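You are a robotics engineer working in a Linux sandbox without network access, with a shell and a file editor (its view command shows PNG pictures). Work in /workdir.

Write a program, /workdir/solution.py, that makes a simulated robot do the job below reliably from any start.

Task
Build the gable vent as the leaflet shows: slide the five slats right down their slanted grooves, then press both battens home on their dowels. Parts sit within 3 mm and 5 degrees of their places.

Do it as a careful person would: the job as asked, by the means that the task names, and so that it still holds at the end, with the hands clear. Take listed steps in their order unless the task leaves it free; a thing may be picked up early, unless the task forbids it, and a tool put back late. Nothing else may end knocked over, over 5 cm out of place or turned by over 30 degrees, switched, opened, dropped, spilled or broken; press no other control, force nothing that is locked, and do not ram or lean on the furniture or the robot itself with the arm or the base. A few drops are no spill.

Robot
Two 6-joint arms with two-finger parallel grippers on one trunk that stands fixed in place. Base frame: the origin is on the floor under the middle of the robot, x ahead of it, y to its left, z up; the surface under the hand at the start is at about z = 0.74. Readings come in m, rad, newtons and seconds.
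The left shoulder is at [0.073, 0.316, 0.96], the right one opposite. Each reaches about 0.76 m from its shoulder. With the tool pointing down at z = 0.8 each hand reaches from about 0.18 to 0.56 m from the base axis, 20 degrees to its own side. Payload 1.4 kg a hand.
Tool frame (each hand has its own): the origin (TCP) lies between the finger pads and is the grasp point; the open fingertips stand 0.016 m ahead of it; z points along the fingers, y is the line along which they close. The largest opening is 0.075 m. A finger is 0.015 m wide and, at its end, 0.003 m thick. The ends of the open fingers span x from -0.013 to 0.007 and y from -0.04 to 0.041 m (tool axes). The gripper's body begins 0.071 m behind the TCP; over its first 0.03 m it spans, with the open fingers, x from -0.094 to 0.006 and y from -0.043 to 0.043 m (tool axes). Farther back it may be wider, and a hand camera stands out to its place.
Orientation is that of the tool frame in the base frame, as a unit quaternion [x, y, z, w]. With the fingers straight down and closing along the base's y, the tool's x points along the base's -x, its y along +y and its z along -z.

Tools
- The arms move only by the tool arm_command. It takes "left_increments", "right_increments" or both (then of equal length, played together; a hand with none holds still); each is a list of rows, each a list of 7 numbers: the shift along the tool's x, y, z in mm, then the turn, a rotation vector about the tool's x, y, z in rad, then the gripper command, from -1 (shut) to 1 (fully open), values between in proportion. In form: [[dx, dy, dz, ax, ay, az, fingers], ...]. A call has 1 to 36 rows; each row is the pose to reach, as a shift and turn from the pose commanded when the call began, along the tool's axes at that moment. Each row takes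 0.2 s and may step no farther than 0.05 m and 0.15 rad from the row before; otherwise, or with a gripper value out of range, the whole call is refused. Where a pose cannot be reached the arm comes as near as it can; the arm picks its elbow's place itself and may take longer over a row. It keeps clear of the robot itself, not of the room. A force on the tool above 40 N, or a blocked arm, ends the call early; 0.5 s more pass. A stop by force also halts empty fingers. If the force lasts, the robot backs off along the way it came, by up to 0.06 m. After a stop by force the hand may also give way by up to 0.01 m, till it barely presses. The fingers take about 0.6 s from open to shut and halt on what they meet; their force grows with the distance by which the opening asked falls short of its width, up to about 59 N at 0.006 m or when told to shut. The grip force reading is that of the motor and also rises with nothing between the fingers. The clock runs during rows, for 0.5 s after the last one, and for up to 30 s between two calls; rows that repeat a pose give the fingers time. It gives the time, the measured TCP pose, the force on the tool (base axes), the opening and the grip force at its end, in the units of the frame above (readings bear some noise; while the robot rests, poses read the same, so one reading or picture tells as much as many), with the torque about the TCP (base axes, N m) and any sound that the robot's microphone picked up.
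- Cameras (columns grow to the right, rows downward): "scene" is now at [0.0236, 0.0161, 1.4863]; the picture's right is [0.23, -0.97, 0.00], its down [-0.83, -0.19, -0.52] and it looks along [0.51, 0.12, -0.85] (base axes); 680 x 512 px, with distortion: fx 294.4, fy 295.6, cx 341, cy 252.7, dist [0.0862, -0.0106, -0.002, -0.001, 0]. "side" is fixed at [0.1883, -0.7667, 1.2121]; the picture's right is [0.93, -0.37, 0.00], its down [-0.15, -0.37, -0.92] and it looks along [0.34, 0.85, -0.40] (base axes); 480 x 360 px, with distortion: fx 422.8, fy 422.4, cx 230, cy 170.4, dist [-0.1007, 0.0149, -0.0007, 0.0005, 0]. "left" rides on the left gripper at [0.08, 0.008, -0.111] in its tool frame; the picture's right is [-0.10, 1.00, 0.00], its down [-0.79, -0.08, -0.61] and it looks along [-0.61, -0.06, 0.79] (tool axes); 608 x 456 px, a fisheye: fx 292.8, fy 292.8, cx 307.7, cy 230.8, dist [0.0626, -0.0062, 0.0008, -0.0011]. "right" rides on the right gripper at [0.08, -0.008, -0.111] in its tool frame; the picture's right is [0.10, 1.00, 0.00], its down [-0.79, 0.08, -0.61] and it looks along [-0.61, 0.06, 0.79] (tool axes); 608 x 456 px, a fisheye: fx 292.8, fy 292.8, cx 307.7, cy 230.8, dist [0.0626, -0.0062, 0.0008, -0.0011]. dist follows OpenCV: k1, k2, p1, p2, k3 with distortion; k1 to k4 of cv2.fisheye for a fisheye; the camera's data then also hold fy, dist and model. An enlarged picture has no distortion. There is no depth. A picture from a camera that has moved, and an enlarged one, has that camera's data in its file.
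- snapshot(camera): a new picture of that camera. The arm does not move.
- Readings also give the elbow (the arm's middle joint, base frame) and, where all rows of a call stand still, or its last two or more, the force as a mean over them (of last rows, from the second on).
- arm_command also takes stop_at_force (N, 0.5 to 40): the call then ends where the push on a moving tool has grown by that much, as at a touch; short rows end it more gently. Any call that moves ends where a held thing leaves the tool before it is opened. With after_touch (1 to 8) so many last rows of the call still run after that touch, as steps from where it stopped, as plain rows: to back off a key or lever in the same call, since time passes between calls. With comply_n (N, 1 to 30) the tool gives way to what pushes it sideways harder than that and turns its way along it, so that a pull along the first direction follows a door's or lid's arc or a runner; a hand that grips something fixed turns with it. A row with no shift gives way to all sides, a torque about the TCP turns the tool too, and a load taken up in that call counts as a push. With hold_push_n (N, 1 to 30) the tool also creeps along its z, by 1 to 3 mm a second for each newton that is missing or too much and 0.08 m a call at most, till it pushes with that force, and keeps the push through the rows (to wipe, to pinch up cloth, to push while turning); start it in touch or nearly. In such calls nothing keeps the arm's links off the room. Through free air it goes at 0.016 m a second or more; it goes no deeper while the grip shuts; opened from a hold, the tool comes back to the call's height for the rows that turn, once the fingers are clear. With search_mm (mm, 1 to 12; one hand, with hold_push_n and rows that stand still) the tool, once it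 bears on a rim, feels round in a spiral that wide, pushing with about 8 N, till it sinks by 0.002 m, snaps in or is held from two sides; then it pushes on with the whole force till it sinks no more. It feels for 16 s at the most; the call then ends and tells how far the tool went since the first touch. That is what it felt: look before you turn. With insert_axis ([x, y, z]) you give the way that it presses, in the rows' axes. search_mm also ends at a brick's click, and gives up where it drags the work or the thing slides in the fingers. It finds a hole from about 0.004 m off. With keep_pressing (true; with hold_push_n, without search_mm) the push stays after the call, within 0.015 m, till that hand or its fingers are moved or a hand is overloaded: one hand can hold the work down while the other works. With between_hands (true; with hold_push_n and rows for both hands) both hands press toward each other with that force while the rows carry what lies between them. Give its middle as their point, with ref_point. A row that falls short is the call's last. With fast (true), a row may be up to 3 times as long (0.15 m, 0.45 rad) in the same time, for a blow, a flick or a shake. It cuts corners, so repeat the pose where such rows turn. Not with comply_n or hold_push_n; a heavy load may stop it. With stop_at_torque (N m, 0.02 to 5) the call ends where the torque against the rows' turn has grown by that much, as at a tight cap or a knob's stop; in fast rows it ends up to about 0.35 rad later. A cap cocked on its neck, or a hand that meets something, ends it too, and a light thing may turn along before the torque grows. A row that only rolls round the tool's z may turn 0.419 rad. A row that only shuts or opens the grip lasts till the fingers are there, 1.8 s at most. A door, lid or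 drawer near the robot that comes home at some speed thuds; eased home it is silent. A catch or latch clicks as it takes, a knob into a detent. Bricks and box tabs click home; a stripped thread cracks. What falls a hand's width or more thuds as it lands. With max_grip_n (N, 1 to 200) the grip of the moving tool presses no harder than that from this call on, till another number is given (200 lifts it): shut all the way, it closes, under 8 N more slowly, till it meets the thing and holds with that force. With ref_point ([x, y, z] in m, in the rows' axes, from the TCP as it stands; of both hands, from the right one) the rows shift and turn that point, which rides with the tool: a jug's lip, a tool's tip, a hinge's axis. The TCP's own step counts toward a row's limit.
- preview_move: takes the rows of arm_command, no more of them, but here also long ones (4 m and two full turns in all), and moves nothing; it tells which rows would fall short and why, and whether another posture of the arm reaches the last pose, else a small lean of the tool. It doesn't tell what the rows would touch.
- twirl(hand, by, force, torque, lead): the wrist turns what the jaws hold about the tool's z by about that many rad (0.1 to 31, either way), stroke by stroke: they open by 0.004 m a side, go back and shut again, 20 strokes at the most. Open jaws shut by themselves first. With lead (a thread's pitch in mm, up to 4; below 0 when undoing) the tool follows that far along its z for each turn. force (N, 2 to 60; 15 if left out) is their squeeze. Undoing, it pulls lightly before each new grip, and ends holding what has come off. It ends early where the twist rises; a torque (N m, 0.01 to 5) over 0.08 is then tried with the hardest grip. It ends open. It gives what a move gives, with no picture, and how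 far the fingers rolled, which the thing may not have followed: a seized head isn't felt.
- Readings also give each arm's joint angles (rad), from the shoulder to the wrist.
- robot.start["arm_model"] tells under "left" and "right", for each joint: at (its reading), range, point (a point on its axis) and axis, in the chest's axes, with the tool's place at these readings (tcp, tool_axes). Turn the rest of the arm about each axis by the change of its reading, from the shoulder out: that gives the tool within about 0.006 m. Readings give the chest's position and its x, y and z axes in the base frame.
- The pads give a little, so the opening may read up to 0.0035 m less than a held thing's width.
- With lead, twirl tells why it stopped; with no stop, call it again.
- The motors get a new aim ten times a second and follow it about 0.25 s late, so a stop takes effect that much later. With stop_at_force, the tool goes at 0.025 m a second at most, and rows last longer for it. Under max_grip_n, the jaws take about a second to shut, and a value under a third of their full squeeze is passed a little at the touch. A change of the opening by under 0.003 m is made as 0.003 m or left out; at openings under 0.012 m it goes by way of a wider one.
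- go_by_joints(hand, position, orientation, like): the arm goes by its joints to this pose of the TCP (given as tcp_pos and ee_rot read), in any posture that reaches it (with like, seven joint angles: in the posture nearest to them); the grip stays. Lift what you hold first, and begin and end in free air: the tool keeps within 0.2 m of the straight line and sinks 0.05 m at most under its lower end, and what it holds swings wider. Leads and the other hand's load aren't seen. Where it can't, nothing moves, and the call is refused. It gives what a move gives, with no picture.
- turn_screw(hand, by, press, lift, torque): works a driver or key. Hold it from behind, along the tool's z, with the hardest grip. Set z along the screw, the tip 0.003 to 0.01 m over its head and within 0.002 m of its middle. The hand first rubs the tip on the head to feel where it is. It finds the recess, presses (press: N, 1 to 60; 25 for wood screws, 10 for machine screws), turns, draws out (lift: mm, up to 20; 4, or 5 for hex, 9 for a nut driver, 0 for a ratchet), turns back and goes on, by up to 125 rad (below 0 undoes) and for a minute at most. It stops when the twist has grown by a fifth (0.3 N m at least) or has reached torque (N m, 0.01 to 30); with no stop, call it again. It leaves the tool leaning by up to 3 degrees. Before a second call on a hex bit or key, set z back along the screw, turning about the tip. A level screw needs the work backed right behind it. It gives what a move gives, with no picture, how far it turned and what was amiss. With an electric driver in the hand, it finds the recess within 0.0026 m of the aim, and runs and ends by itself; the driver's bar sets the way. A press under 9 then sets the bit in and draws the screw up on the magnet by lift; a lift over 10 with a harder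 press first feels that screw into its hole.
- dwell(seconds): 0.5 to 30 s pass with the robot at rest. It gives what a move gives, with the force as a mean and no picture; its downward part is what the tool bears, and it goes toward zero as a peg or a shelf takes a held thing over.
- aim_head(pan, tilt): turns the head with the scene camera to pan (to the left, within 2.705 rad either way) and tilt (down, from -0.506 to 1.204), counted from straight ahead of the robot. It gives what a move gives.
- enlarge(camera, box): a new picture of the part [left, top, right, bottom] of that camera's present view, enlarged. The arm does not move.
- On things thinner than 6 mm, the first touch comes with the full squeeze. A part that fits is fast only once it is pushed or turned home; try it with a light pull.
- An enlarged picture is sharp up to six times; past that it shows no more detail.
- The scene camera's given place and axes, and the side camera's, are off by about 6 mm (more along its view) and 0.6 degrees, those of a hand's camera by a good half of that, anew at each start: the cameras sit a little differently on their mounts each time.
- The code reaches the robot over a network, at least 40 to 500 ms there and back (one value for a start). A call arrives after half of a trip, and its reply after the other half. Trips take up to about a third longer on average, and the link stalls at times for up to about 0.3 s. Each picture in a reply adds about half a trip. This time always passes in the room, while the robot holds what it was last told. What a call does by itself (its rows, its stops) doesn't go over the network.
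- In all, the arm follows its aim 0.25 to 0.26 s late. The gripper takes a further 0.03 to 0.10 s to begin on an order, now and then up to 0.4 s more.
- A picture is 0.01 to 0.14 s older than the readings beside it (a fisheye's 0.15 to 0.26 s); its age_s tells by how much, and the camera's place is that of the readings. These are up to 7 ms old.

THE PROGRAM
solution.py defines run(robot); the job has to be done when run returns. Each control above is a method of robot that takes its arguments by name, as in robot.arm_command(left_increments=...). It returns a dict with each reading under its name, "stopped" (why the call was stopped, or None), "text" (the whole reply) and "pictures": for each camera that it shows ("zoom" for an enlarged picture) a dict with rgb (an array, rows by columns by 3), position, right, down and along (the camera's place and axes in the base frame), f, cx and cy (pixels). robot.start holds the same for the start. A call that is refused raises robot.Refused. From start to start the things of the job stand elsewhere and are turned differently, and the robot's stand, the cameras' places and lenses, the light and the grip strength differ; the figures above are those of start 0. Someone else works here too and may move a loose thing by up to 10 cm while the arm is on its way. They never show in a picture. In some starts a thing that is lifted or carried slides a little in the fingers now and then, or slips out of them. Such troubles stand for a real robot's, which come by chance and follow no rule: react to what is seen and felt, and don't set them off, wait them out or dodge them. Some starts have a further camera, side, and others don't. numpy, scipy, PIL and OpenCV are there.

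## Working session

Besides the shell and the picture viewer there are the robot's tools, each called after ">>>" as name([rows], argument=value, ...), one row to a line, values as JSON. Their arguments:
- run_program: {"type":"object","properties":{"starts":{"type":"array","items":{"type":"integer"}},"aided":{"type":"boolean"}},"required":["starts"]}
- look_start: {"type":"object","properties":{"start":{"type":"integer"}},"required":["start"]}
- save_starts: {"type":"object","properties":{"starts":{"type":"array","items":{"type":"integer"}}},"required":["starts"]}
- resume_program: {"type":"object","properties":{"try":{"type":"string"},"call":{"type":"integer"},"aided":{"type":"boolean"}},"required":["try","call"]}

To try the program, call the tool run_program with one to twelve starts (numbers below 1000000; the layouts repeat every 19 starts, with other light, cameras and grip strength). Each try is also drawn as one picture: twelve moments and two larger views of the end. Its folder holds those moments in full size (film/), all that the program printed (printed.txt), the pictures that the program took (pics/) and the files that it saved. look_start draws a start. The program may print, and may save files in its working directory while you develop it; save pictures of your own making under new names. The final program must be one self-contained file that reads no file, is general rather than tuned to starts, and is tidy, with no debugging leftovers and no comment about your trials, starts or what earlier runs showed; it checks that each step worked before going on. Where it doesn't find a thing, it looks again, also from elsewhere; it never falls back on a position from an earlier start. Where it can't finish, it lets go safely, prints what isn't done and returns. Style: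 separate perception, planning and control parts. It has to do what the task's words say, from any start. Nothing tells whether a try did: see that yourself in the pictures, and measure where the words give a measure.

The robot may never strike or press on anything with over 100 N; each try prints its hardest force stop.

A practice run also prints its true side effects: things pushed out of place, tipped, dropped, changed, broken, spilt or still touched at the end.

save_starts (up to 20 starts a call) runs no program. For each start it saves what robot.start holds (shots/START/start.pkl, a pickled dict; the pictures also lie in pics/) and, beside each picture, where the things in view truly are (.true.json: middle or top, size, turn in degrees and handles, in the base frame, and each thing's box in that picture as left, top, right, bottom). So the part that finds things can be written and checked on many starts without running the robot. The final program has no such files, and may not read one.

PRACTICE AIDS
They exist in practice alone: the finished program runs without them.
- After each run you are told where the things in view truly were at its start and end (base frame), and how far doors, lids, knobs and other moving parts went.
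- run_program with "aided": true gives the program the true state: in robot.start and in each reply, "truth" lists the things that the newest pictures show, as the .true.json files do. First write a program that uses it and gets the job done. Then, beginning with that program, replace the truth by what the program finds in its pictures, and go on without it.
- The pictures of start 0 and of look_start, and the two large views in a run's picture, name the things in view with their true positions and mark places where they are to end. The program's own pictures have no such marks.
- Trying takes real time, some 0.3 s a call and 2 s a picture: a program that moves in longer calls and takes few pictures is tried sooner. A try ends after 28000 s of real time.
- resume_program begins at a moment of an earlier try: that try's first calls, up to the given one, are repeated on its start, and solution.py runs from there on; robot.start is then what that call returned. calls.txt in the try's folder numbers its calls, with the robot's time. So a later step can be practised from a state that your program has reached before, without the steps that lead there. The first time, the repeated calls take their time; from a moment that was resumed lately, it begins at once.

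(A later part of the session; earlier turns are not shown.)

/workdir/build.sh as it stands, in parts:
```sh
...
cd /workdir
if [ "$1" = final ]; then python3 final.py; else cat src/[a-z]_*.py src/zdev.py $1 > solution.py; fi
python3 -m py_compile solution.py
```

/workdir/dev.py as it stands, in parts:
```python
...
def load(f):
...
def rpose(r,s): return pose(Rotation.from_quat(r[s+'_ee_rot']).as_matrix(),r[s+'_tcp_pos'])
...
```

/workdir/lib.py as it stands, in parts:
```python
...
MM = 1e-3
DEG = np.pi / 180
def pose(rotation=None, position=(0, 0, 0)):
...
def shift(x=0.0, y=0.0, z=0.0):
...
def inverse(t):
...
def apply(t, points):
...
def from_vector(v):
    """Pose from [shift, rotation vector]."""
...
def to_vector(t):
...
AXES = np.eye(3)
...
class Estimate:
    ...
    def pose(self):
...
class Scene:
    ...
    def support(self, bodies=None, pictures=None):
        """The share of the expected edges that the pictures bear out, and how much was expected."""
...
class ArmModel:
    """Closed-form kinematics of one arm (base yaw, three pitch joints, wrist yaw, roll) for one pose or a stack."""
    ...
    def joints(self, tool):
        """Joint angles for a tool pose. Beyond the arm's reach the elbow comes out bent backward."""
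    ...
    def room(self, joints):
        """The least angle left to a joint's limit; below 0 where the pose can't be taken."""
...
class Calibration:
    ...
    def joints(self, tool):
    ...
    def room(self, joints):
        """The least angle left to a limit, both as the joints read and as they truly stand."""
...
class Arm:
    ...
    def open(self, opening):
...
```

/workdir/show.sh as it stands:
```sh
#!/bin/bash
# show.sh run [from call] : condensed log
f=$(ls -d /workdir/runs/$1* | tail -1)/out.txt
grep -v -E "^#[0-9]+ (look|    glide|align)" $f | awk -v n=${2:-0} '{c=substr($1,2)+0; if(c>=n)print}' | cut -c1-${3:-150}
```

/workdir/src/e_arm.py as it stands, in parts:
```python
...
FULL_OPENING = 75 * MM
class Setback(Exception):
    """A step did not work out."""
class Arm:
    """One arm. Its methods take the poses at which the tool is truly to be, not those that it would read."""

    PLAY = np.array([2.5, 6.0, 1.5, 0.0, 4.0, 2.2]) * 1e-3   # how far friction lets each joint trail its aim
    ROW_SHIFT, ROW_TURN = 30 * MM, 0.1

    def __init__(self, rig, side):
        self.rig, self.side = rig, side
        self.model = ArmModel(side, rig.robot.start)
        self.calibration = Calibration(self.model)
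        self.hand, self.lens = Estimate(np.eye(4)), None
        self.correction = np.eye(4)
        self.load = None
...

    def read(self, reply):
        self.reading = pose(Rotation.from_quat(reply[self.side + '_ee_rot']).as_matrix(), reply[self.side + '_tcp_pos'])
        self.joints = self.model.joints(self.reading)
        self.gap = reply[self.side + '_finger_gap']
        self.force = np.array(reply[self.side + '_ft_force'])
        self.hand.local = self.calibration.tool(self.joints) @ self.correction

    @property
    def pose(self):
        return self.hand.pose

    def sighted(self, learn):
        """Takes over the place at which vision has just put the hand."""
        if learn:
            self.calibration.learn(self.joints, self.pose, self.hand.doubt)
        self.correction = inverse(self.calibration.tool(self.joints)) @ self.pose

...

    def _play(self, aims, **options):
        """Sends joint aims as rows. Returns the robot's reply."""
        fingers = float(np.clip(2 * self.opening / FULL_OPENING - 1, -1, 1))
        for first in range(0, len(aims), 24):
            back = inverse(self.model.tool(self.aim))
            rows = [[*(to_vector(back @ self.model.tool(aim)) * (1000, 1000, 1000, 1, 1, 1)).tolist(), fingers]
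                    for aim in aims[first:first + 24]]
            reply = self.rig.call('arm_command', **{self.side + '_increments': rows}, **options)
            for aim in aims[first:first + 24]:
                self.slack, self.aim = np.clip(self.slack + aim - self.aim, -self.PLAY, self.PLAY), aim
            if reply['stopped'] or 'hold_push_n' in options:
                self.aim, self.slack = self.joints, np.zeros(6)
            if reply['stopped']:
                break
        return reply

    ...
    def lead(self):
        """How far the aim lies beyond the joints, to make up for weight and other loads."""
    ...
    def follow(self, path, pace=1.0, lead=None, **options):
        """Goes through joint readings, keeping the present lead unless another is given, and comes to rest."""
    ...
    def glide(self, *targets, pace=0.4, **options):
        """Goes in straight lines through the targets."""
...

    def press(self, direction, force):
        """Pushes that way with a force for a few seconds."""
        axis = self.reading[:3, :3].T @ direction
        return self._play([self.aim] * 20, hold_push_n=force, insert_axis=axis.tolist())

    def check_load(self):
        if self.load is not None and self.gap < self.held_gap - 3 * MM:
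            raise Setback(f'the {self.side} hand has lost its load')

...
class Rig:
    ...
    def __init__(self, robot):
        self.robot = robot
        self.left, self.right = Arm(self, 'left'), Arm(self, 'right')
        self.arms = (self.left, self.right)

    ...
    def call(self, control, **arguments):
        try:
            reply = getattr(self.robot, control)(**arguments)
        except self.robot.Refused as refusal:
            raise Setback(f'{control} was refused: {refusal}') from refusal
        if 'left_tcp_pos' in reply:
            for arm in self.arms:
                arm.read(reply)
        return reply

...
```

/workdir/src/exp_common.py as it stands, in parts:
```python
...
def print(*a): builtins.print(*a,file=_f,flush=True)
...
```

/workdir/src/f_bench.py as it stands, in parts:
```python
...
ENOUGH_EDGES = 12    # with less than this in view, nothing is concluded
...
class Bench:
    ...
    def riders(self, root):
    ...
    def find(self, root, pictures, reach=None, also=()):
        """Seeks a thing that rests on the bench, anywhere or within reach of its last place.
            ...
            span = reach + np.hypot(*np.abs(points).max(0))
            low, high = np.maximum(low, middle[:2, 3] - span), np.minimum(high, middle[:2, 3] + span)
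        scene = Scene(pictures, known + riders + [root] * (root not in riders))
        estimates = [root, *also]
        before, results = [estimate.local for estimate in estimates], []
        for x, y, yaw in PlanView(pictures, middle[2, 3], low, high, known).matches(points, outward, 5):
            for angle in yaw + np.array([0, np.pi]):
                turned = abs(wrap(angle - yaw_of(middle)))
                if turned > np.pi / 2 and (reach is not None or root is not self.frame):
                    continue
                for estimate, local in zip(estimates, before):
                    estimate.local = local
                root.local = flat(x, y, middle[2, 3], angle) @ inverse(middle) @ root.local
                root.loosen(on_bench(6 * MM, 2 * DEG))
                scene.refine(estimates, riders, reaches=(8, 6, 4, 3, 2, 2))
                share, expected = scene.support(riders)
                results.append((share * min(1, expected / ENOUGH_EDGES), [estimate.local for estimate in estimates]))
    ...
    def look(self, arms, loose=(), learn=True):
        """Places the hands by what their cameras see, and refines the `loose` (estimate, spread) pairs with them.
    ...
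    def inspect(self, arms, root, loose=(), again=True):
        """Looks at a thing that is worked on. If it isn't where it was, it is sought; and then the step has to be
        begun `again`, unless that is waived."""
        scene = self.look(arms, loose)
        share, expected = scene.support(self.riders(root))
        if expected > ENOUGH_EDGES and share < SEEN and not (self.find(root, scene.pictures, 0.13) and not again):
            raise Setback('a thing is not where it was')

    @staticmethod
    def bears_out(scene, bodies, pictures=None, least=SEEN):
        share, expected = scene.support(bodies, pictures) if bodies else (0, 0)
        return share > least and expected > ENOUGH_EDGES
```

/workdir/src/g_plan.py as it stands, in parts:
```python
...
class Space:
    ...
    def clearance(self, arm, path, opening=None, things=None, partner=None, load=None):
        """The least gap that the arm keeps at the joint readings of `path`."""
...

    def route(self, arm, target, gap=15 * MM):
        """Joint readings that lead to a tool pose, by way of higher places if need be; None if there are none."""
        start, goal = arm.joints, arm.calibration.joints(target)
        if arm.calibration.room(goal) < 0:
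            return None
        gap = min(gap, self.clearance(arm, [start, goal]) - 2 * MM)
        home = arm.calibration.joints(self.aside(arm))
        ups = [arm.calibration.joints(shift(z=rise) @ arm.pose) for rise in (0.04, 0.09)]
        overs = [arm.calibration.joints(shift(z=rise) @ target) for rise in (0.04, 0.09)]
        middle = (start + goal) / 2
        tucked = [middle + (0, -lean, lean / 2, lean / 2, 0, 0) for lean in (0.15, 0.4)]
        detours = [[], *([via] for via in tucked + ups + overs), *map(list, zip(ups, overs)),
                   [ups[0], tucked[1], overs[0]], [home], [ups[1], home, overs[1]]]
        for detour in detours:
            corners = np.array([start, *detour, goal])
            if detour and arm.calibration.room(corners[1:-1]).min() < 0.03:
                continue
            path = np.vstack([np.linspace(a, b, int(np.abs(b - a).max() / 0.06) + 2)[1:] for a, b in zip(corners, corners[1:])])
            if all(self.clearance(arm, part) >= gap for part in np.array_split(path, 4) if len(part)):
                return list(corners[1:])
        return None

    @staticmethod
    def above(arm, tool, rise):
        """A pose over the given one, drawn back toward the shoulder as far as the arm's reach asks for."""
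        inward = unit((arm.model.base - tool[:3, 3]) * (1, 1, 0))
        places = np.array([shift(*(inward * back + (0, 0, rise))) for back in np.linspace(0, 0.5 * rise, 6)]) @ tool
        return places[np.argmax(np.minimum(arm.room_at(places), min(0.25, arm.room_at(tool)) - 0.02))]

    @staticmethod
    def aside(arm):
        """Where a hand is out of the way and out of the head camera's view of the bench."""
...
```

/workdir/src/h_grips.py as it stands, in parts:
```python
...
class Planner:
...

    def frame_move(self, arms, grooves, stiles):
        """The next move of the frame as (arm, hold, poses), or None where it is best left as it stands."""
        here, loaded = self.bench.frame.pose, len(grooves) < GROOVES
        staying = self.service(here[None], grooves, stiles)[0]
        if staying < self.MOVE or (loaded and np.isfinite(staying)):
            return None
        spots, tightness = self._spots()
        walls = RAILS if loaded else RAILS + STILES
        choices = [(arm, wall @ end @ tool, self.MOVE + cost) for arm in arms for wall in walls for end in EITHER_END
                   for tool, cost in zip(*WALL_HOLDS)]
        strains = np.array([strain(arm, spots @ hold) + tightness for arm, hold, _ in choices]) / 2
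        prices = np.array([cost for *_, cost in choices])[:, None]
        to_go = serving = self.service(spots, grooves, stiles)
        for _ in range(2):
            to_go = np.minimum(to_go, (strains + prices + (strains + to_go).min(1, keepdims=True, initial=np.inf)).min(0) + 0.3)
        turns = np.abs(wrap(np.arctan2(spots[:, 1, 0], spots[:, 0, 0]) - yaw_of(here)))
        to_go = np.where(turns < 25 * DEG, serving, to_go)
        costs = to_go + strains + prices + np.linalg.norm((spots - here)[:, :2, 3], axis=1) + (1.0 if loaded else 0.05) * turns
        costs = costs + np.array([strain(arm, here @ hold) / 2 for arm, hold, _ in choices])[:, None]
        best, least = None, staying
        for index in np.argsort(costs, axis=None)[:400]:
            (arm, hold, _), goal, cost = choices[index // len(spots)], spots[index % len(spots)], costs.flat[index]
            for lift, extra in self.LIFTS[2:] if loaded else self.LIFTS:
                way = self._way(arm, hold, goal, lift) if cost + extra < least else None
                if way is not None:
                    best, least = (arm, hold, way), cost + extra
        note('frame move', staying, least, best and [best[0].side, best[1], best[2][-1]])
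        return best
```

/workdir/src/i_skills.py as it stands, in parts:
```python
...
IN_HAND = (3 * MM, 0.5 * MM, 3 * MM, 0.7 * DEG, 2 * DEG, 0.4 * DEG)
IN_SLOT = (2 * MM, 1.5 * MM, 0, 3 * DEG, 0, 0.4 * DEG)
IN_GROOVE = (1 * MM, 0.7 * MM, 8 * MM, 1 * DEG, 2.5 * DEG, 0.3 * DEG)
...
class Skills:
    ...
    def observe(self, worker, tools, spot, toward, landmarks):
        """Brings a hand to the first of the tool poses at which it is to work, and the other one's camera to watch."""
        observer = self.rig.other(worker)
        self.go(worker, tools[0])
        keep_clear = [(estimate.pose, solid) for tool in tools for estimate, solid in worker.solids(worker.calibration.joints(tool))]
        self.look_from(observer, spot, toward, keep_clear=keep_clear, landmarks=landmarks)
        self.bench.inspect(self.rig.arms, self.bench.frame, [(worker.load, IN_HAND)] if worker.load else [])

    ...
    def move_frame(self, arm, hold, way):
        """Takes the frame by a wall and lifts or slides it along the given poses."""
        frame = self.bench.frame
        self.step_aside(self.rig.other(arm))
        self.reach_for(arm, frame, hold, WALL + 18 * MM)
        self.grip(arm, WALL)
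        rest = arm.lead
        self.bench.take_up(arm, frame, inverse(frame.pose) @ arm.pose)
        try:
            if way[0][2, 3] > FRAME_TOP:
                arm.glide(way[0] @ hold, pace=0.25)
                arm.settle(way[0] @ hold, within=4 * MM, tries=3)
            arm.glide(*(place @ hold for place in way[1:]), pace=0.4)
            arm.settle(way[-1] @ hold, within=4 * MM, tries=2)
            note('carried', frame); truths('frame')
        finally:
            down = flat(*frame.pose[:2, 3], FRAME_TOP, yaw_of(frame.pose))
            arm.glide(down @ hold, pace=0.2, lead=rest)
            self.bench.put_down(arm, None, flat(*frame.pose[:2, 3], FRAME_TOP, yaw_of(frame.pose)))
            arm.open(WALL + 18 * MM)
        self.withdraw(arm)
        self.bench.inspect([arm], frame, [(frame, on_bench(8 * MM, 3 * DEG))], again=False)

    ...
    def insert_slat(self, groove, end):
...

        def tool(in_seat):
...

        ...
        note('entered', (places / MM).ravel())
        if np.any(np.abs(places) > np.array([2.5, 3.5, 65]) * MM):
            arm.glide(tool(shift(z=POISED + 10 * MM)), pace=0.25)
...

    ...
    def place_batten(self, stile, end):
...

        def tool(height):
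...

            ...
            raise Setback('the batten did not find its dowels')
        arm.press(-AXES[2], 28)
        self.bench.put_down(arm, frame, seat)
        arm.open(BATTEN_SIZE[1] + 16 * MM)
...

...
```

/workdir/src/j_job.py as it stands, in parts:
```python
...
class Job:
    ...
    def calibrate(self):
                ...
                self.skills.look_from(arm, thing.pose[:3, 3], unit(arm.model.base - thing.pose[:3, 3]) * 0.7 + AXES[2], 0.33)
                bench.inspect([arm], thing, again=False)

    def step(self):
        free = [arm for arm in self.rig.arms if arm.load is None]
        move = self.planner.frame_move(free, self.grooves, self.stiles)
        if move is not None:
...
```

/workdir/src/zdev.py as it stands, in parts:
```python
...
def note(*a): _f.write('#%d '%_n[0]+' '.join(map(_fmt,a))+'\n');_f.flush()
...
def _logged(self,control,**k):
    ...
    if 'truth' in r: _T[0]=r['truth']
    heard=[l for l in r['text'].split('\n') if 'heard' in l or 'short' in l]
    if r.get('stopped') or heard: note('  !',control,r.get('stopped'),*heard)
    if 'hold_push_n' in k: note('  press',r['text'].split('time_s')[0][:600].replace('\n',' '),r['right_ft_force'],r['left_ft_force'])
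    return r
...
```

>>> run_program(starts=[3,6,14], aided=true)

```text
start 3: the program ran to its end; ended at 196 s after 83 calls; force stops 0; side effects: vent slat5 is still touched; picture: runs/017_start3/film.png
truly, at the start (base frame, m): vent frame middle [0.499, 0.03, 0.779], turned -11.0 degrees; cedar slat middle [0.397, 0.428, 0.787], turned -112.0 degrees; cedar slat middle [0.448, 0.407, 0.787], turned -112.0 degrees; cedar slat middle [0.499, 0.386, 0.787], turned -112.0 degrees; cedar slat middle [0.55, 0.366, 0.787], turned -112.0 degrees; cedar slat middle [0.601, 0.345, 0.787], turned -112.0 degrees; cedar batten middle [0.45, -0.203, 0.748], turned -92.0 degrees; cedar batten middle [0.495, -0.277, 0.748], turned -92.0 degrees; slat rack middle [0.499, 0.386, 0.757], turned -112.0 degrees
truly, at the end (base frame, m): vent frame middle [0.438, -0.028, 0.779], turned -90.0 degrees; cedar slat middle [0.311, 0.465, 0.787], turned -112.0 degrees; cedar slat middle [0.362, 0.444, 0.787], turned -112.0 degrees; cedar slat middle [0.411, 0.423, 0.787], turned -113.0 degrees; cedar slat middle [0.464, 0.402, 0.787], turned -113.0 degrees; cedar slat middle [0.26, 0.518, 0.967], turned 180.0 degrees; cedar batten middle [0.45, -0.203, 0.748], turned -92.0 degrees; cedar batten middle [0.495, -0.277, 0.748], turned -92.0 degrees; slat rack middle [0.412, 0.424, 0.757], turned -113.0 degrees

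start 6: the program ran to its end; ended at 542 s after 262 calls; force stops 1, the hardest at 40 N; side effects: none; picture: runs/017_start6/film.png
truly, at the start (base frame, m): vent frame middle [0.425, 0.009, 0.779], turned 80.0 degrees; cedar slat middle [0.432, 0.323, 0.787], turned -85.0 degrees; cedar slat middle [0.486, 0.327, 0.787], turned -85.0 degrees; cedar slat middle [0.541, 0.332, 0.787], turned -85.0 degrees; cedar slat middle [0.596, 0.336, 0.787], turned -85.0 degrees; cedar slat middle [0.651, 0.341, 0.787], turned -85.0 degrees; cedar batten middle [0.471, -0.215, 0.748], turned -93.0 degrees; cedar batten middle [0.509, -0.283, 0.748], turned 94.0 degrees; slat rack middle [0.541, 0.332, 0.757], turned -85.0 degrees
truly, at the end (base frame, m): vent frame middle [0.384, -0.014, 0.779], turned -179.0 degrees; cedar slat middle [0.384, 0.069, 0.774], turned 1.0 degrees; cedar slat middle [0.383, 0.023, 0.774], turned 1.0 degrees; cedar slat middle [0.384, -0.023, 0.774], turned 1.0 degrees; cedar slat middle [0.385, -0.069, 0.774], turned 1.0 degrees; cedar slat middle [0.385, -0.115, 0.774], turned -179.0 degrees; cedar batten middle [0.504, -0.013, 0.812], turned 1.0 degrees; cedar batten middle [0.264, -0.016, 0.812], turned -179.0 degrees

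start 14: the program ran to its end; ended at 192 s after 106 calls; force stops 0; side effects: none; picture: runs/017_start14/film.png
truly, at the start (base frame, m): vent frame middle [0.512, 0.085, 0.779], turned -88.0 degrees; cedar slat middle [0.36, 0.353, 0.787], turned -75.0 degrees; cedar slat middle [0.414, 0.367, 0.787], turned -75.0 degrees; cedar slat middle [0.467, 0.382, 0.787], turned -75.0 degrees; cedar slat middle [0.52, 0.396, 0.787], turned -75.0 degrees; cedar slat middle [0.573, 0.411, 0.787], turned -75.0 degrees; cedar batten middle [0.553, -0.124, 0.748], turned 85.0 degrees; cedar batten middle [0.49, -0.307, 0.748], turned 101.0 degrees; slat rack middle [0.467, 0.382, 0.757], turned -75.0 degrees
truly, at the end (base frame, m): vent frame middle [0.512, 0.085, 0.779], turned -88.0 degrees; cedar slat middle [0.36, 0.353, 0.787], turned -75.0 degrees; cedar slat middle [0.414, 0.367, 0.787], turned -75.0 degrees; cedar slat middle [0.566, 0.089, 0.774], turned -88.0 degrees; cedar slat middle [0.612, 0.089, 0.774], turned -88.0 degrees; cedar slat middle [0.573, 0.411, 0.787], turned -75.0 degrees; cedar batten middle [0.553, -0.124, 0.748], turned 85.0 degrees; cedar batten middle [0.49, -0.307, 0.748], turned 101.0 degrees; slat rack middle [0.467, 0.382, 0.757], turned -75.0 degrees
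```

```bash
cd /workdir; for s in 3 6 14; do echo == $s; ./show.sh 017_start$s 9 220 | grep -v -E "truth (seat|cedar)|take "; done
```

```text
== 3
#17 frame move inf 1.53 [right (0,-143,-16|180.0) (480,30,844|-60.0)]
#33 carried frame@(482,30,845|-60.2)
#33    truth vent frame [0.478, 0.028, 0.816] -60 1
#37 frame frame@(480,25,804|-60.2)
#37    truth vent frame [0.479, 0.025, 0.779] -61 0
#37 frame move 0.717 0.717 None
#50 rack -0.1 -0.0976 rack@(409,423,787|-112.1)
#50    truth slat rack [0.412, 0.424, 0.757] -112 0
#50 frame move 0.717 0.717 None
#57 frame move 1.24 1.09 [right (0,-143,-16|-0.0) (440,-30,844|-90.0)]
#71 carried frame@(441,-28,844|-90.1)
#71    truth vent frame [0.439, -0.026, 0.816] -90 2
#75 frame frame@(439,-28,804|-90.1)
#75    truth vent frame [0.438, -0.028, 0.779] -90 0
#76   ! arm_command None left hand out of reach, approached as far as the arm can: row 21 (row 21: the arm would meet the other arm; short by 0.014 m and 0.035 rad)
#77   ! arm_command None left hand out of reach, approached as far as the arm can: row 1 (row 1: the arm would meet the other arm; short by 0.022 m and 0.035 rad)
#77 SETBACK the right camera finds no place to look from
#78   ! arm_command None left hand out of reach, approached as far as the arm can: row 1 (row 1: the arm would meet the other arm; short by 0.017 m and 0.035 rad)
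#78 SETBACK the right camera finds no place to look from
#79   ! arm_command None left hand out of reach, approached as far as the arm can: row 1 (row 1: the arm would meet the other arm; short by 0.016 m and 0.035 rad)
#79 SETBACK the right camera finds no place to look from
#80   ! arm_command None left hand out of reach, approached as far as the arm can: row 1 (row 1: the arm would meet the other arm; short by 0.017 m and 0.035 rad)
#80 SETBACK the right camera finds no place to look from
== 6
#17 frame move inf 1.44 [right (-118,0,-16|90.0) (380,-10,844|-180.0)]
#34 carried frame@(384,-9,850|180.0)
#34    truth vent frame [0.385, -0.005, 0.82] 180 3
#38 frame frame@(385,-17,804|-179.7)
#38    truth vent frame [0.386, -0.014, 0.779] -180 0
#50 rack -0.12 -0.116 rack@(425,321,787|-85.5)
#50    truth slat rack [0.426, 0.321, 0.757] -85 0
#73 entered [-0.6 -1.4 51.5 -0.6 -0.5 53.1]
#78 seated 4 [ 0.4 -0.2]
#98 entered [-0.5 -1.7 51.2 -0.5 -0.8 52.5]
#103 seated 3 [ 0.1  0. ]
#123 entered [-0.6 -0.5 51.3 -0.6 -0.7 52.3]
#128 seated 2 [ 0.3 -0.3]
#148 entered [-0.5 -0.2 51.8 -0.5 -0.9 53.3]
#153 seated 1 [ 0.3 -0. ]
#165 rack 0.116 -0.00313 rack@(540,329,787|-85.8)
#165    truth slat rack [0.54, 0.33, 0.757] -86 0
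#188 entered [ 0.4 -0.5 53.1  0.4  0.2 54.7]
#193 seated 0 [ 0.5  0.1]
#223 entered [-0.5 -0.   5.  -0.5 -0.1  4.9]
#224   ! arm_command None heard: snap
#224   press  [-6.4 -5.4 25.4] [0.5 0.4 -0.5]
#225   ! arm_command stopped in row 1 (right hand): the force on the tool passed its limit at 40 N (the readings are from after the stop); the commanded pose is now the measured one
#228 pressed -1 [ 0.6 -0.2]
#236   ! arm_command None right hand out of reach, approached as far as the arm can: row 14 (row 14: the arm would meet the other arm; short by 0.015 m and 0.07 rad)
#237   ! arm_command None left hand out of reach, approached as far as the arm can: row 10 (row 10: the arm would meet the robot's body; short by 0.005 m and 0.017 rad)
#255 entered [ 0.1 -0.5  6.3  0.1  0.   7. ]
#256   ! arm_command None heard: snap
#256   press  [-2.2 -0.9 28.2] [1.4 -1.1 0.7]
#260 pressed 1 [ 0.7  1.1]
== 14
#9 find frame@(516,92,804|-87.7) 0.846 [0.77 0.85 0.48 0.41 0.33 0.33 0.47 0.47 0.3 0.31]
#9 find rack@(415,375,787|-74.6) 0.709 [0.55 0.56 0.71 0.51 0.44]
#9 find batten0@(555,-119,748|-5.2) 0.732 [0.72 0.73 0.46 0.2 0.38]
#9 find batten1@(491,-301,748|11.4) 0.719 [0.72 0.2 0.38 0.34 0.17]
#9 front 0.284 [frame@(513,92,804|-87.6) rack@(414,374,787|-74.6) batten0@(554,-119,748|-5.2) batten1@(491,-301,748|11.4)]
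#9    truth vent frame [0.512, 0.085, 0.779] -88 0
#9    truth slat rack [0.467, 0.382, 0.757] -75 0
#18 frame move 1.45 1.45 None
#26 frame move 1.45 1.45 None
#44 entered [  0.8   1.   54.8   0.8   0.6  55.1]
#49 seated 4 [ 0.4  1.5]
#69 entered [  0.2   1.1  54.3   0.2   1.2  54.8]
#74 seated 3 [ 0.3  2. ]
#76 find rack@(467,387,787|-74.7) 0.628 [0.56 0.47 0.63 0.53 0.48]
#76 SETBACK a thing is not where it was
#83 SETBACK the left hand missed its grip
#94 SETBACK the left hand missed its grip
#102 SETBACK the left hand missed its grip
```

```bash
cd /workdir; sed -n '222,229p' runs/017_start6/calls.txt | cut -c1-250; cat > solution.py <<'E'
import numpy as np
def run(robot):
    def show(t,r): print(t,np.round(r['right_tcp_pos'],4),r['right_ft_force'],r['stopped'])
    show('start',robot.start); print(robot.start['text'][:900])
    show('dwell',robot.dwell(seconds=1))
    for i in range(5):
        show('up',robot.arm_command(right_increments=[[0,0,-10,0,0,0,-1]]*3))
    r=robot.preview_move(right_increments=[[0,0,-30,0,0,0,-1]]);print({k:v for k,v in r.items() if k!='truth'})
    r=robot.preview_move(right_increments=[[0,0,-30,0,0,0,-1],[0,0,-900,0,0,0,-1]]);print(r['text'])
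E
```

```text
222 460.6 s snapshot
223 460.9 s snapshot
224 467.3 s arm_command
225 468.4 s arm_command
226 471.1 s arm_command
227 471.4 s snapshot
228 471.7 s snapshot
229 478.6 s arm_command
```

>>> resume_program(try="017_start6", call=224)

```text
start 6: the program ran to its end; ended at 476 s after 8 calls; force stops 0; side effects: vent batten1 is still touched; picture: runs/018_start6/film.png
truly, at the start (base frame, m): vent frame middle [0.425, 0.009, 0.779], turned 80.0 degrees; cedar slat middle [0.432, 0.323, 0.787], turned -85.0 degrees; cedar slat middle [0.486, 0.327, 0.787], turned -85.0 degrees; cedar slat middle [0.541, 0.332, 0.787], turned -85.0 degrees; cedar slat middle [0.596, 0.336, 0.787], turned -85.0 degrees; cedar slat middle [0.651, 0.341, 0.787], turned -85.0 degrees; cedar batten middle [0.471, -0.215, 0.748], turned -93.0 degrees; cedar batten middle [0.509, -0.283, 0.748], turned 94.0 degrees; slat rack middle [0.541, 0.332, 0.757], turned -85.0 degrees
truly, at the end (base frame, m): vent frame middle [0.385, -0.014, 0.779], turned -179.0 degrees; cedar slat middle [0.385, 0.07, 0.774], turned 1.0 degrees; cedar slat middle [0.384, 0.024, 0.774], turned 1.0 degrees; cedar slat middle [0.384, -0.022, 0.774], turned 1.0 degrees; cedar slat middle [0.385, -0.068, 0.774], turned 1.0 degrees; cedar slat middle [0.386, -0.114, 0.774], turned -179.0 degrees; cedar batten middle [0.505, -0.013, 0.812], turned 1.0 degrees; cedar batten middle [0.509, -0.283, 0.748], turned 94.0 degrees; vent leaflet middle [0.811, 0.04, 0.873], turned -88.0 degrees; slat rack middle [0.54, 0.33, 0.757], turned -86.0 degrees
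start [ 0.5058 -0.0411  0.8216] [-6.0, -5.8, 25.0] None
time_s: 467.3
left_tcp_pos: [0.3834, 0.0036, 0.9357]
left_ee_rot: [0.755, 0.45, 0.412, 0.24]
left_ft_force: [0.2, 0.2, 0.9]
left_mean force: [-0.16, 0.7, 0.27]
left_moment: [-0.02, 0.02, 0.0]
left_finger_gap: 0.0177
left_grip_force: 0.1
left_joint angles: [1.096, 0.398, 0.0, 1.972, 0.169, 2.417, -1.25]
left_elbow: [0.1158, 0.1909, 1.203]
right_tcp_pos: [0.5058, -0.0411, 0.8216]
right_ee_rot: [0.692, -0.681, -0.179, -0.157]
right_ft_force: [-6.0, -5.8, 25.0]
right_mean force: [-2.48, -3.16, 20.19]
right_moment: [-0.07, -0.21, 0.3]
right_finger_gap: 0.0309
right_grip_force: 55.0
right_joint angles: [0.456, 0.984, 0.0, 1.002, 0.962, 1.127, -1.087]
right_elbow: [0.2749, -0.194, 1.106]
right joints allow a turn about the tool's z of: [3.142, -0.873]
chest position: [-0.0006, -0.0001, 0.9598]
chest axes: [[1.0, 0.0, 0.0006], [0.0, 1.0, 0.0001], [-0.0006, -0.0001, 1.0]]
head pan, tilt: [0.002, 
dwell [ 0.5057 -0.0411  0.8216] [-6.2, -6.2, 25.0] None
up [ 0.5062 -0.042   0.8222] [-4.2, -4.4, 21.0] None
up [ 0.5072 -0.0439  0.8225] [-5.5, -1.9, 18.5] None
up [ 0.5074 -0.0444  0.8228] [-2.1, -0.2, 16.5] None
up [ 0.5074 -0.0446  0.8232] [-1.1, 0.9, 14.3] None
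up [ 0.5075 -0.0451  0.8236] [-0.5, 3.4, 10.6] None
{'stopped': None, 'text': 'every row is in reach', 'every row is in reach': '', 'pictures': {}}
right hand would fall short: row 2 (row 2: joint 4 at its end (1 is at the shoulder); short by 0.72 m and 0.0 rad; no clear posture reaches the last pose from here)
```

```bash
cd /workdir
cat > solution.py <<'E'
import numpy as np,pickle
def run(robot):
    rng=np.random.default_rng(0);L=[(np.zeros(6),robot.start)]
    for i in range(14):
        d=np.r_[rng.normal(size=2)*6,rng.normal()*6+14,rng.normal(size=3)*.02]
        r=robot.arm_command(right_increments=[[*d,-1]]*4);L.append((d,r))
        from scipy.spatial.transform import Rotation as R
        Ri=R.from_rotvec(d[3:]).inv();b=np.r_[-Ri.apply(d[:3]),Ri.as_rotvec()]
        r=robot.arm_command(right_increments=[[*b,-1]]*4);L.append((np.zeros(6),r))
    pickle.dump([(d,{k:v for k,v in r.items() if k.startswith('right')}) for d,r in L],open('k.pkl','wb'))
E
```

```text
(no output)
```

>>> resume_program(try="017_start6", call=223)

```text
start 6: the program ran to its end; ended at 504 s after 28 calls; force stops 0; side effects: vent batten1 is still touched; picture: runs/019_start6/film.png
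truly, at the start (base frame, m): vent frame middle [0.425, 0.009, 0.779], turned 80.0 degrees; cedar slat middle [0.432, 0.323, 0.787], turned -85.0 degrees; cedar slat middle [0.486, 0.327, 0.787], turned -85.0 degrees; cedar slat middle [0.541, 0.332, 0.787], turned -85.0 degrees; cedar slat middle [0.596, 0.336, 0.787], turned -85.0 degrees; cedar slat middle [0.651, 0.341, 0.787], turned -85.0 degrees; cedar batten middle [0.471, -0.215, 0.748], turned -93.0 degrees; cedar batten middle [0.509, -0.283, 0.748], turned 94.0 degrees; slat rack middle [0.541, 0.332, 0.757], turned -85.0 degrees
truly, at the end (base frame, m): vent frame middle [0.385, -0.013, 0.779], turned -180.0 degrees; cedar slat middle [0.385, 0.07, 0.774], turned 0.0 degrees; cedar slat middle [0.384, 0.024, 0.774], turned 0.0 degrees; cedar slat middle [0.384, -0.022, 0.774], turned 0.0 degrees; cedar slat middle [0.385, -0.068, 0.774], turned 0.0 degrees; cedar slat middle [0.385, -0.114, 0.774], turned -180.0 degrees; cedar batten middle [0.505, -0.012, 0.814], turned 0.0 degrees; cedar batten middle [0.509, -0.283, 0.748], turned 94.0 degrees; vent leaflet middle [0.811, 0.04, 0.873], turned -88.0 degrees; slat rack middle [0.54, 0.33, 0.757], turned -86.0 degrees
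```

```bash
cd /workdir; cat > t15.py <<'E'
from dev import *
L=pickle.load(open(sorted(glob.glob('runs/019*/k.pkl'))[0],'rb'))
M=ArmModel('right',pickle.load(open('shots/6/start.pkl','rb')))
T0=shift(z=-.015)@rpose(L[0][1],'right')
X=[];Y=[]
for d,r in L:
    T=rpose(r,'right');q=M.joints(T);aim=M.joints(T0@from_vector(d*[.001,.001,.001,1,1,1]))
    J=np.array([np.r_[(M.tool(q+e)-T)[:3,3],Rotation.from_matrix(M.tool(q+e)[:3,:3]@T[:3,:3].T).as_rotvec()] for e in np.eye(6)*1e-5]).T/1e-5
    X.append(aim-q);Y.append(-J.T@np.r_[r['right_ft_force'],r['right_moment']])
X,Y=np.array(X),np.array(Y)
for j in range(6):
    k=np.polyfit(X[:,j],Y[:,j],1);print(j,k,np.std(Y[:,j]-np.polyval(k,X[:,j])).round(3),np.std(Y[:,j]).round(3))
E
python3 t15.py
```

```text
0 [75.43 -0.2 ] 0.352 0.604
1 [66.2  1.5] 1.016 1.377
2 [32.59 -0.45] 1.036 1.11
3 [9.38 0.  ] 0.692 0.736
4 [2.71 0.1 ] 0.12 0.122
5 [ 9.53 -0.05] 0.115 0.178
```

```bash
cd /workdir; cat >> t15.py <<'E'
for (d,r),x,y in list(zip(L,X,Y))[:12]: print(np.round(d*[1,1,1,57,57,57]),r['right_ft_force'],r['right_moment'],x*1000,y)
E
python3 t15.py | tail -12
```

```text
[0. 0. 0. 0. 0. 0.] [-0.6, -0.2, 5.6] [-0.12, 0.02, 0.03] [  0.    12.48  36.5  -48.98   0.     0.  ] [-0.09  2.62  1.29 -0.1   0.1  -0.02]
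[ 1. -1. 18.  0. -1.  0.] [-1.3, -2.6, 9.4] [-0.14, 0.04, 0.31] [  4.17  38.03  49.86 -98.55  -5.52  17.76] [ 0.51  4.25  1.83 -0.45 -0.04  0.18]
[0. 0. 0. 0. 0. 0.] [-6.4, -3.3, 1.5] [-0.06, 0.05, 0.07] [  0.44  10.02  38.55 -49.55   2.36   1.89] [-0.24 -0.26 -1.62 -1.78  0.05 -0.25]
[ 8.  6. 10. -1. -1.  0.] [-2.3, 0.5, 7.1] [-0.18, 0.02, -0.05] [  0.26  30.41  40.47 -37.23  -0.55  -9.  ] [-0.76  3.17  1.34 -0.36  0.34 -0.17]
[0. 0. 0. 0. 0. 0.] [-3.9, -1.8, 2.8] [0.13, 0.04, 0.11] [  2.71  16.08  21.28 -34.03  19.91   5.98] [-0.32  0.85 -0.39 -0.95  0.29 -0.09]
[-14.  -1.   7.  -1.  -1.  -0.] [-2.7, -5.9, 5.0] [0.45, -0.11, 0.19] [ 19.91  17.59  23.61 -70.92   3.36  15.17] [ 1.74  2.12  0.31 -0.84 -0.11  0.11]
[0. 0. 0. 0. 0. 0.] [1.5, 0.0, 5.5] [-0.05, 0.04, 0.08] [  2.03  12.44  29.1  -40.38  14.08   3.39] [0.31 2.84 1.81 0.39 0.05 0.11]
[ 2.  6. 13.  2. -1.  0.] [0.3, -1.3, 9.9] [0.09, 0.0, 0.38] [  7.07  19.76  65.52 -82.     6.22  32.24] [0.28 4.89 2.73 0.28 0.25 0.35]
[0. 0. 0. 0. 0. 0.] [-3.9, -1.8, 3.3] [0.05, -0.03, 0.1] [  3.     7.53  38.39 -47.4   15.72   3.35] [-0.3   1.12 -0.22 -0.91  0.2  -0.07]
[ 5.  1. 10. -1. -1.  0.] [-5.6, -2.9, 7.1] [-0.06, -0.09, 0.1] [ -0.03  26.01  45.48 -61.06   1.47  -3.53] [-0.24  2.74  0.27 -1.32  0.18 -0.13]
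[0. 0. 0. 0. 0. 0.] [-3.6, -2.6, 2.6] [0.12, 0.0, 0.12] [  2.41   1.23  49.82 -56.79  15.93   2.21] [ 0.11  0.77 -0.43 -0.95  0.12 -0.05]
[-6. -1. 13.  1.  0.  0.] [-5.2, -6.1, 7.9] [0.37, -0.07, 0.35] [ 19.22  26.76  38.34 -89.23  23.04  33.06] [ 1.02  3.18  0.37 -1.39  0.13  0.11]
```

```bash
cd /workdir; cat >> t15.py <<'E'
T=pose(Rotation.from_quat([0.692, -0.681, -0.179, -0.157]).as_matrix(),[ 0.5058,-0.0411,0.8216]);q=M.joints(T)
J=np.array([np.r_[(M.tool(q+e)-T)[:3,3],Rotation.from_matrix(M.tool(q+e)[:3,:3]@T[:3,:3].T).as_rotvec()] for e in np.eye(6)*1e-5]).T/1e-5
tau=-J.T@np.r_[-6,-5.8,25,-.07,-.21,.3];print('tau',tau,'pure',-J.T@np.r_[0,0,25,0,0,0])
for dz in(.06,.07,.08): a=M.joints(shift(z=-dz)@T0);print(dz,(a-q)*1000,tau/(a-q))
E
python3 t15.py | tail -4
```

```text
tau [ 0.73 11.42  4.76 -1.1   0.42  0.06] pure [-0.   12.36  6.86  0.65  0.89 -0.03]
0.06 [   6.15  104.36   59.45 -148.58   30.43    2.83] [119.14 109.42  80.08   7.41  13.78  21.8 ]
0.07 [   6.15  122.1    66.32 -173.19   30.43    2.83] [119.14  93.52  71.79   6.36  13.78  21.8 ]
0.08 [   6.15  140.9    71.12 -196.79   30.43    2.83] [119.14  81.04  66.94   5.6   13.78  21.8 ]
```

```bash
cd /workdir; python3 - <<'E'
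p='src/g_plan.py';s=open(p).read()
a=s.index("    def route(");b=s.index("    @staticmethod\n    def above(")
s=s[:a]+'''    def route(self, arm, target, gap=15 * MM):
        """Joint readings that lead to a tool pose, by way of higher places if need be; None if there are none."""
        start, goal = arm.joints, arm.calibration.joints(target)
        if arm.calibration.room(goal) < 0 or self.clearance(arm, goal, things=[]) < 0:
            return None
        gap = min(gap, self.clearance(arm, [start, goal]) - 2 * MM)
        home = arm.calibration.joints(self.aside(arm))
        ups = [arm.calibration.joints(self.above(arm, arm.pose, rise)) for rise in (0.04, 0.09)]
        overs = [arm.calibration.joints(self.above(arm, target, rise)) for rise in (0.04, 0.09)]
        middle = (start + goal) / 2
        tucked = [middle + (0, -lean, lean / 2, lean / 2, 0, 0) for lean in (0.15, 0.4)]
        detours = [[], *([via] for via in tucked + ups + overs), *map(list, zip(ups, overs)),
                   [ups[0], tucked[1], overs[0]], [home], [ups[1], home, overs[1]]]
        for detour in detours:
            corners = np.array([start, *detour, goal])
            if detour and arm.calibration.room(corners[1:-1]).min() < 0.03:
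                continue
            path = np.vstack([np.linspace(a, b, int(np.abs(b - a).max() / 0.04) + 2)[1:] for a, b in zip(corners, corners[1:])])
            if all(self.clearance(arm, part) >= gap for part in np.array_split(path, 6) if len(part)) and arm.may_follow(path):
                return list(corners[1:])
        return None

'''+s[b:]
open(p,'w').write(s)

p='src/e_arm.py';s=open(p).read()
a=s.index("    def _play(");b=s.index("    @property\n    def lead")
s=s[:a]+'''    def _rows(self, start, aims):
        back, fingers = inverse(self.model.tool(start)), float(np.clip(2 * self.opening / FULL_OPENING - 1, -1, 1))
        rows = [[*(to_vector(back @ self.model.tool(aim)) * (1000, 1000, 1000, 1, 1, 1)).tolist(), fingers] for aim in aims]
        return {self.side + '_increments': rows}

    def _play(self, aims, **options):
        """Sends joint aims as rows. Returns the robot's reply."""
        for first in range(0, len(aims), 30):
            reply = self.rig.call('arm_command', **self._rows(self.aim, aims[first:first + 30]), **options)
            for aim in aims[first:first + 30]:
                self.slack, self.aim = np.clip(self.slack + aim - self.aim, -self.PLAY, self.PLAY), aim
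            if reply['stopped']:
                self.aim, self.slack = self.joints, np.zeros(6)
                break
        return reply

    def may_follow(self, path):
        """Whether the robot itself finds every one of these joint readings in reach and clear of its body."""
        some = path[np.unique(np.linspace(0, len(path) - 1, 20).astype(int))]
        return 'fall short' not in self.rig.call('preview_move', **self._rows(self.joints, some))['text']

'''+s[b:]
a=s.index("    def press(");b=s.index("    def check_load(")
s=s[:a]+'''    def press(self, force, lead):
        """Leans on what the tool touches with a force, given in the base's axes, and then eases off to that lead."""
        slopes = (self.model.tool(self.joints + 1e-5 * np.eye(6)) - self.model.tool(self.joints))[:, :3, 3] / 1e-5
        reply = self.follow([self.joints], 0.4, lead + slopes @ force / self.STIFFNESS)
        note('press', force, self.force, np.array(reply[self.side + '_moment']) * 100, self.gap * 1000)
        self.follow([self.joints], 0.6, lead)

'''+s[b:]
s=s.replace("    ROW_SHIFT, ROW_TURN","    STIFFNESS = np.array([80.0, 80.0, 80.0, 10.0, 10.0, 10.0])   # N m for each rad that a joint trails its aim\n    ROW_SHIFT, ROW_TURN")
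s=s.replace('''        self.robot = robot
''','''        self.robot, self.snaps = robot, 0
''')
s=s.replace('''        if 'left_tcp_pos' in reply:''','''        self.snaps += any('heard' in line and 'snap' in line for line in reply['text'].splitlines())
        if 'left_tcp_pos' in reply:''')
open(p,'w').write(s)

p='src/i_skills.py';s=open(p).read()
s=s.replace('''        arm.press(-AXES[2], 28)
''','''        for force in (20, 28, 35):
            if self.rig.snaps == snaps:
                arm.press(-force * AXES[2], rest)
        arm.follow([arm.joints], lead=rest)
''').replace("        rest = arm.lead\n        arm.glide(tool(-10","        rest, snaps = arm.lead, self.rig.snaps\n        arm.glide(tool(-10")
s=s.replace("np.array([2.5, 3.5, 65]) * MM","np.array([7, 5, 64]) * MM")
s=s.replace("[(worker.load, IN_HAND)] if worker.load","[(worker.load, SLID)] if worker.load")
s=s.replace("IN_SLOT = ","SLID = (8 * MM, 0.5 * MM, 6 * MM, 0.7 * DEG, 5 * DEG, 0.4 * DEG)\nIN_SLOT = ")
open(p,'w').write(s)

p='src/f_bench.py';s=open(p).read()
a=s.index("        scene = self.look(arms, loose)");b=s.index("    @staticmethod\n    def bears_out(")
s=s[:a]+'''        scene = self.look(arms, loose)
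        if any(self.belies(scene, body) for body in (self.riders(root) if root is self.rack else [root])):
            for estimate, _ in loose:
                estimate.local = estimate.prior
            if not self.find(root, scene.pictures, 0.13) or again:
                raise Setback('a thing is not where it was')
        return scene

    @staticmethod
    def belies(scene, body):
        share, expected = scene.support([body])
        return expected > ENOUGH_EDGES and share < 0.5

'''+s[b:]
s=s.replace("if turned > np.pi / 2 and (reach is not None or root is not self.frame):","if turned > np.pi / 2 and not (root is self.frame and len(riders) == 1):")
open(p,'w').write(s)

p='src/j_job.py';s=open(p).read()
s=s.replace("                bench.inspect([arm], thing, again=False)","                bench.find(thing, bench.look([arm]).pictures, 0.13)")
s=s.replace("self.planner.frame_move(free, self.grooves, self.stiles)","self.planner.frame_move(free, self.grooves, self.stiles, thrifty=self.rack_shift == 0 and len(free) == 2)")
open(p,'w').write(s)
p='src/h_grips.py';s=open(p).read()
s=s.replace("def frame_move(self, arms, grooves, stiles):","def frame_move(self, arms, grooves, stiles, thrifty=True):")
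s=s.replace("(loaded and np.isfinite(staying))","((loaded or not thrifty) and np.isfinite(staying))")
open(p,'w').write(s)
p='src/zdev.py';s=open(p).read()
s=s.replace("    heard=[l for l in r['text'].split('\\n') if 'heard' in l or 'short' in l]","    heard=[l for l in r['text'].split('\\n') if 'heard' in l or 'short' in l]\n    if control=='preview_move' and not heard: return r")
open(p,'w').write(s)
E
./build.sh; grep -n "_n\[0\]+=1" src/zdev.py
```

```text
36:    r=_call(self,control,**k);_n[0]+=1
```

>>> run_program(starts=[3,14,7,12], aided=true)

```text
start 3: the program ran to its end; ended at 706 s after 407 calls; force stops 0; side effects: vent batten2 is still touched; picture: runs/020_start3/film.png
truly, at the start (base frame, m): vent frame middle [0.499, 0.03, 0.779], turned -11.0 degrees; cedar slat middle [0.397, 0.428, 0.787], turned -112.0 degrees; cedar slat middle [0.448, 0.407, 0.787], turned -112.0 degrees; cedar slat middle [0.499, 0.386, 0.787], turned -112.0 degrees; cedar slat middle [0.55, 0.366, 0.787], turned -112.0 degrees; cedar slat middle [0.601, 0.345, 0.787], turned -112.0 degrees; cedar batten middle [0.45, -0.203, 0.748], turned -92.0 degrees; cedar batten middle [0.495, -0.277, 0.748], turned -92.0 degrees; slat rack middle [0.499, 0.386, 0.757], turned -112.0 degrees
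truly, at the end (base frame, m): vent frame middle [0.477, 0.029, 0.779], turned -59.0 degrees; cedar slat middle [0.406, -0.015, 0.774], turned 121.0 degrees; cedar slat middle [0.445, 0.01, 0.774], turned 121.0 degrees; cedar slat middle [0.484, 0.033, 0.774], turned 121.0 degrees; cedar slat middle [0.524, 0.057, 0.774], turned 121.0 degrees; cedar slat middle [0.564, 0.08, 0.774], turned 121.0 degrees; cedar batten middle [0.416, 0.132, 0.812], turned -59.0 degrees; cedar batten middle [0.246, -0.516, 0.987], turned -90.0 degrees; slat rack middle [0.501, 0.385, 0.757], turned -112.0 degrees

start 14: the program ran to its end; ended at 94 s after 50 calls; force stops 0; side effects: none; picture: runs/020_start14/film.png
truly, at the start (base frame, m): vent frame middle [0.512, 0.085, 0.779], turned -88.0 degrees; cedar slat middle [0.36, 0.353, 0.787], turned -75.0 degrees; cedar slat middle [0.414, 0.367, 0.787], turned -75.0 degrees; cedar slat middle [0.467, 0.382, 0.787], turned -75.0 degrees; cedar slat middle [0.52, 0.396, 0.787], turned -75.0 degrees; cedar slat middle [0.573, 0.411, 0.787], turned -75.0 degrees; cedar batten middle [0.553, -0.124, 0.748], turned 85.0 degrees; cedar batten middle [0.49, -0.307, 0.748], turned 101.0 degrees; slat rack middle [0.467, 0.382, 0.757], turned -75.0 degrees
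truly, at the end (base frame, m): vent frame middle [0.512, 0.085, 0.779], turned -88.0 degrees; cedar slat middle [0.318, 0.342, 0.787], turned -75.0 degrees; cedar slat middle [0.371, 0.356, 0.787], turned -75.0 degrees; cedar slat middle [0.421, 0.37, 0.787], turned -75.0 degrees; cedar slat middle [0.478, 0.384, 0.787], turned -75.0 degrees; cedar slat middle [0.531, 0.399, 0.787], turned -75.0 degrees; cedar batten middle [0.553, -0.124, 0.748], turned 85.0 degrees; cedar batten middle [0.49, -0.307, 0.748], turned 101.0 degrees; slat rack middle [0.424, 0.37, 0.757], turned -75.0 degrees

start 7: the program ran to its end; ended at 117 s after 129 calls; force stops 0; side effects: none; picture: runs/020_start7/film.png
truly, at the start (base frame, m): vent frame middle [0.522, 0.113, 0.779], turned -96.0 degrees; cedar slat middle [0.422, 0.407, 0.787], turned -69.0 degrees; cedar slat middle [0.474, 0.427, 0.787], turned -69.0 degrees; cedar slat middle [0.525, 0.447, 0.787], turned -69.0 degrees; cedar slat middle [0.576, 0.467, 0.787], turned -69.0 degrees; cedar slat middle [0.628, 0.487, 0.787], turned -69.0 degrees; cedar batten middle [0.528, -0.12, 0.748], turned -94.0 degrees; cedar batten middle [0.502, -0.29, 0.748], turned 116.0 degrees; slat rack middle [0.525, 0.447, 0.757], turned -69.0 degrees
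truly, at the end (base frame, m): vent frame middle [0.522, 0.113, 0.779], turned -96.0 degrees; cedar slat middle [0.422, 0.407, 0.787], turned -69.0 degrees; cedar slat middle [0.474, 0.427, 0.787], turned -69.0 degrees; cedar slat middle [0.525, 0.447, 0.787], turned -69.0 degrees; cedar slat middle [0.576, 0.467, 0.787], turned -69.0 degrees; cedar slat middle [0.628, 0.487, 0.787], turned -69.0 degrees; cedar batten middle [0.528, -0.12, 0.748], turned -94.0 degrees; cedar batten middle [0.502, -0.29, 0.748], turned 116.0 degrees; slat rack middle [0.525, 0.447, 0.757], turned -69.0 degrees

start 12: the program ran to its end; ended at 189 s after 81 calls; force stops 0; side effects: none; picture: runs/020_start12/film.png
truly, at the start (base frame, m): vent frame middle [0.527, -0.114, 0.779], turned 84.0 degrees; cedar slat middle [0.415, 0.244, 0.787], turned -114.0 degrees; cedar slat middle [0.465, 0.222, 0.787], turned -114.0 degrees; cedar slat middle [0.516, 0.2, 0.787], turned -114.0 degrees; cedar slat middle [0.566, 0.178, 0.787], turned -114.0 degrees; cedar slat middle [0.616, 0.156, 0.787], turned -114.0 degrees; cedar batten middle [0.526, -0.291, 0.748], turned -90.0 degrees; cedar batten middle [0.528, -0.438, 0.748], turned -91.0 degrees; slat rack middle [0.516, 0.2, 0.757], turned -114.0 degrees
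truly, at the end (base frame, m): vent frame middle [0.416, -0.11, 0.779], turned -180.0 degrees; cedar slat middle [0.331, 0.282, 0.787], turned -114.0 degrees; cedar slat middle [0.381, 0.26, 0.787], turned -114.0 degrees; cedar slat middle [0.429, 0.239, 0.787], turned -114.0 degrees; cedar slat middle [0.482, 0.215, 0.787], turned -114.0 degrees; cedar slat middle [0.532, 0.194, 0.787], turned -114.0 degrees; cedar batten middle [0.526, -0.291, 0.748], turned -90.0 degrees; cedar batten middle [0.528, -0.438, 0.748], turned -91.0 degrees; slat rack middle [0.431, 0.238, 0.757], turned -114.0 degrees
```

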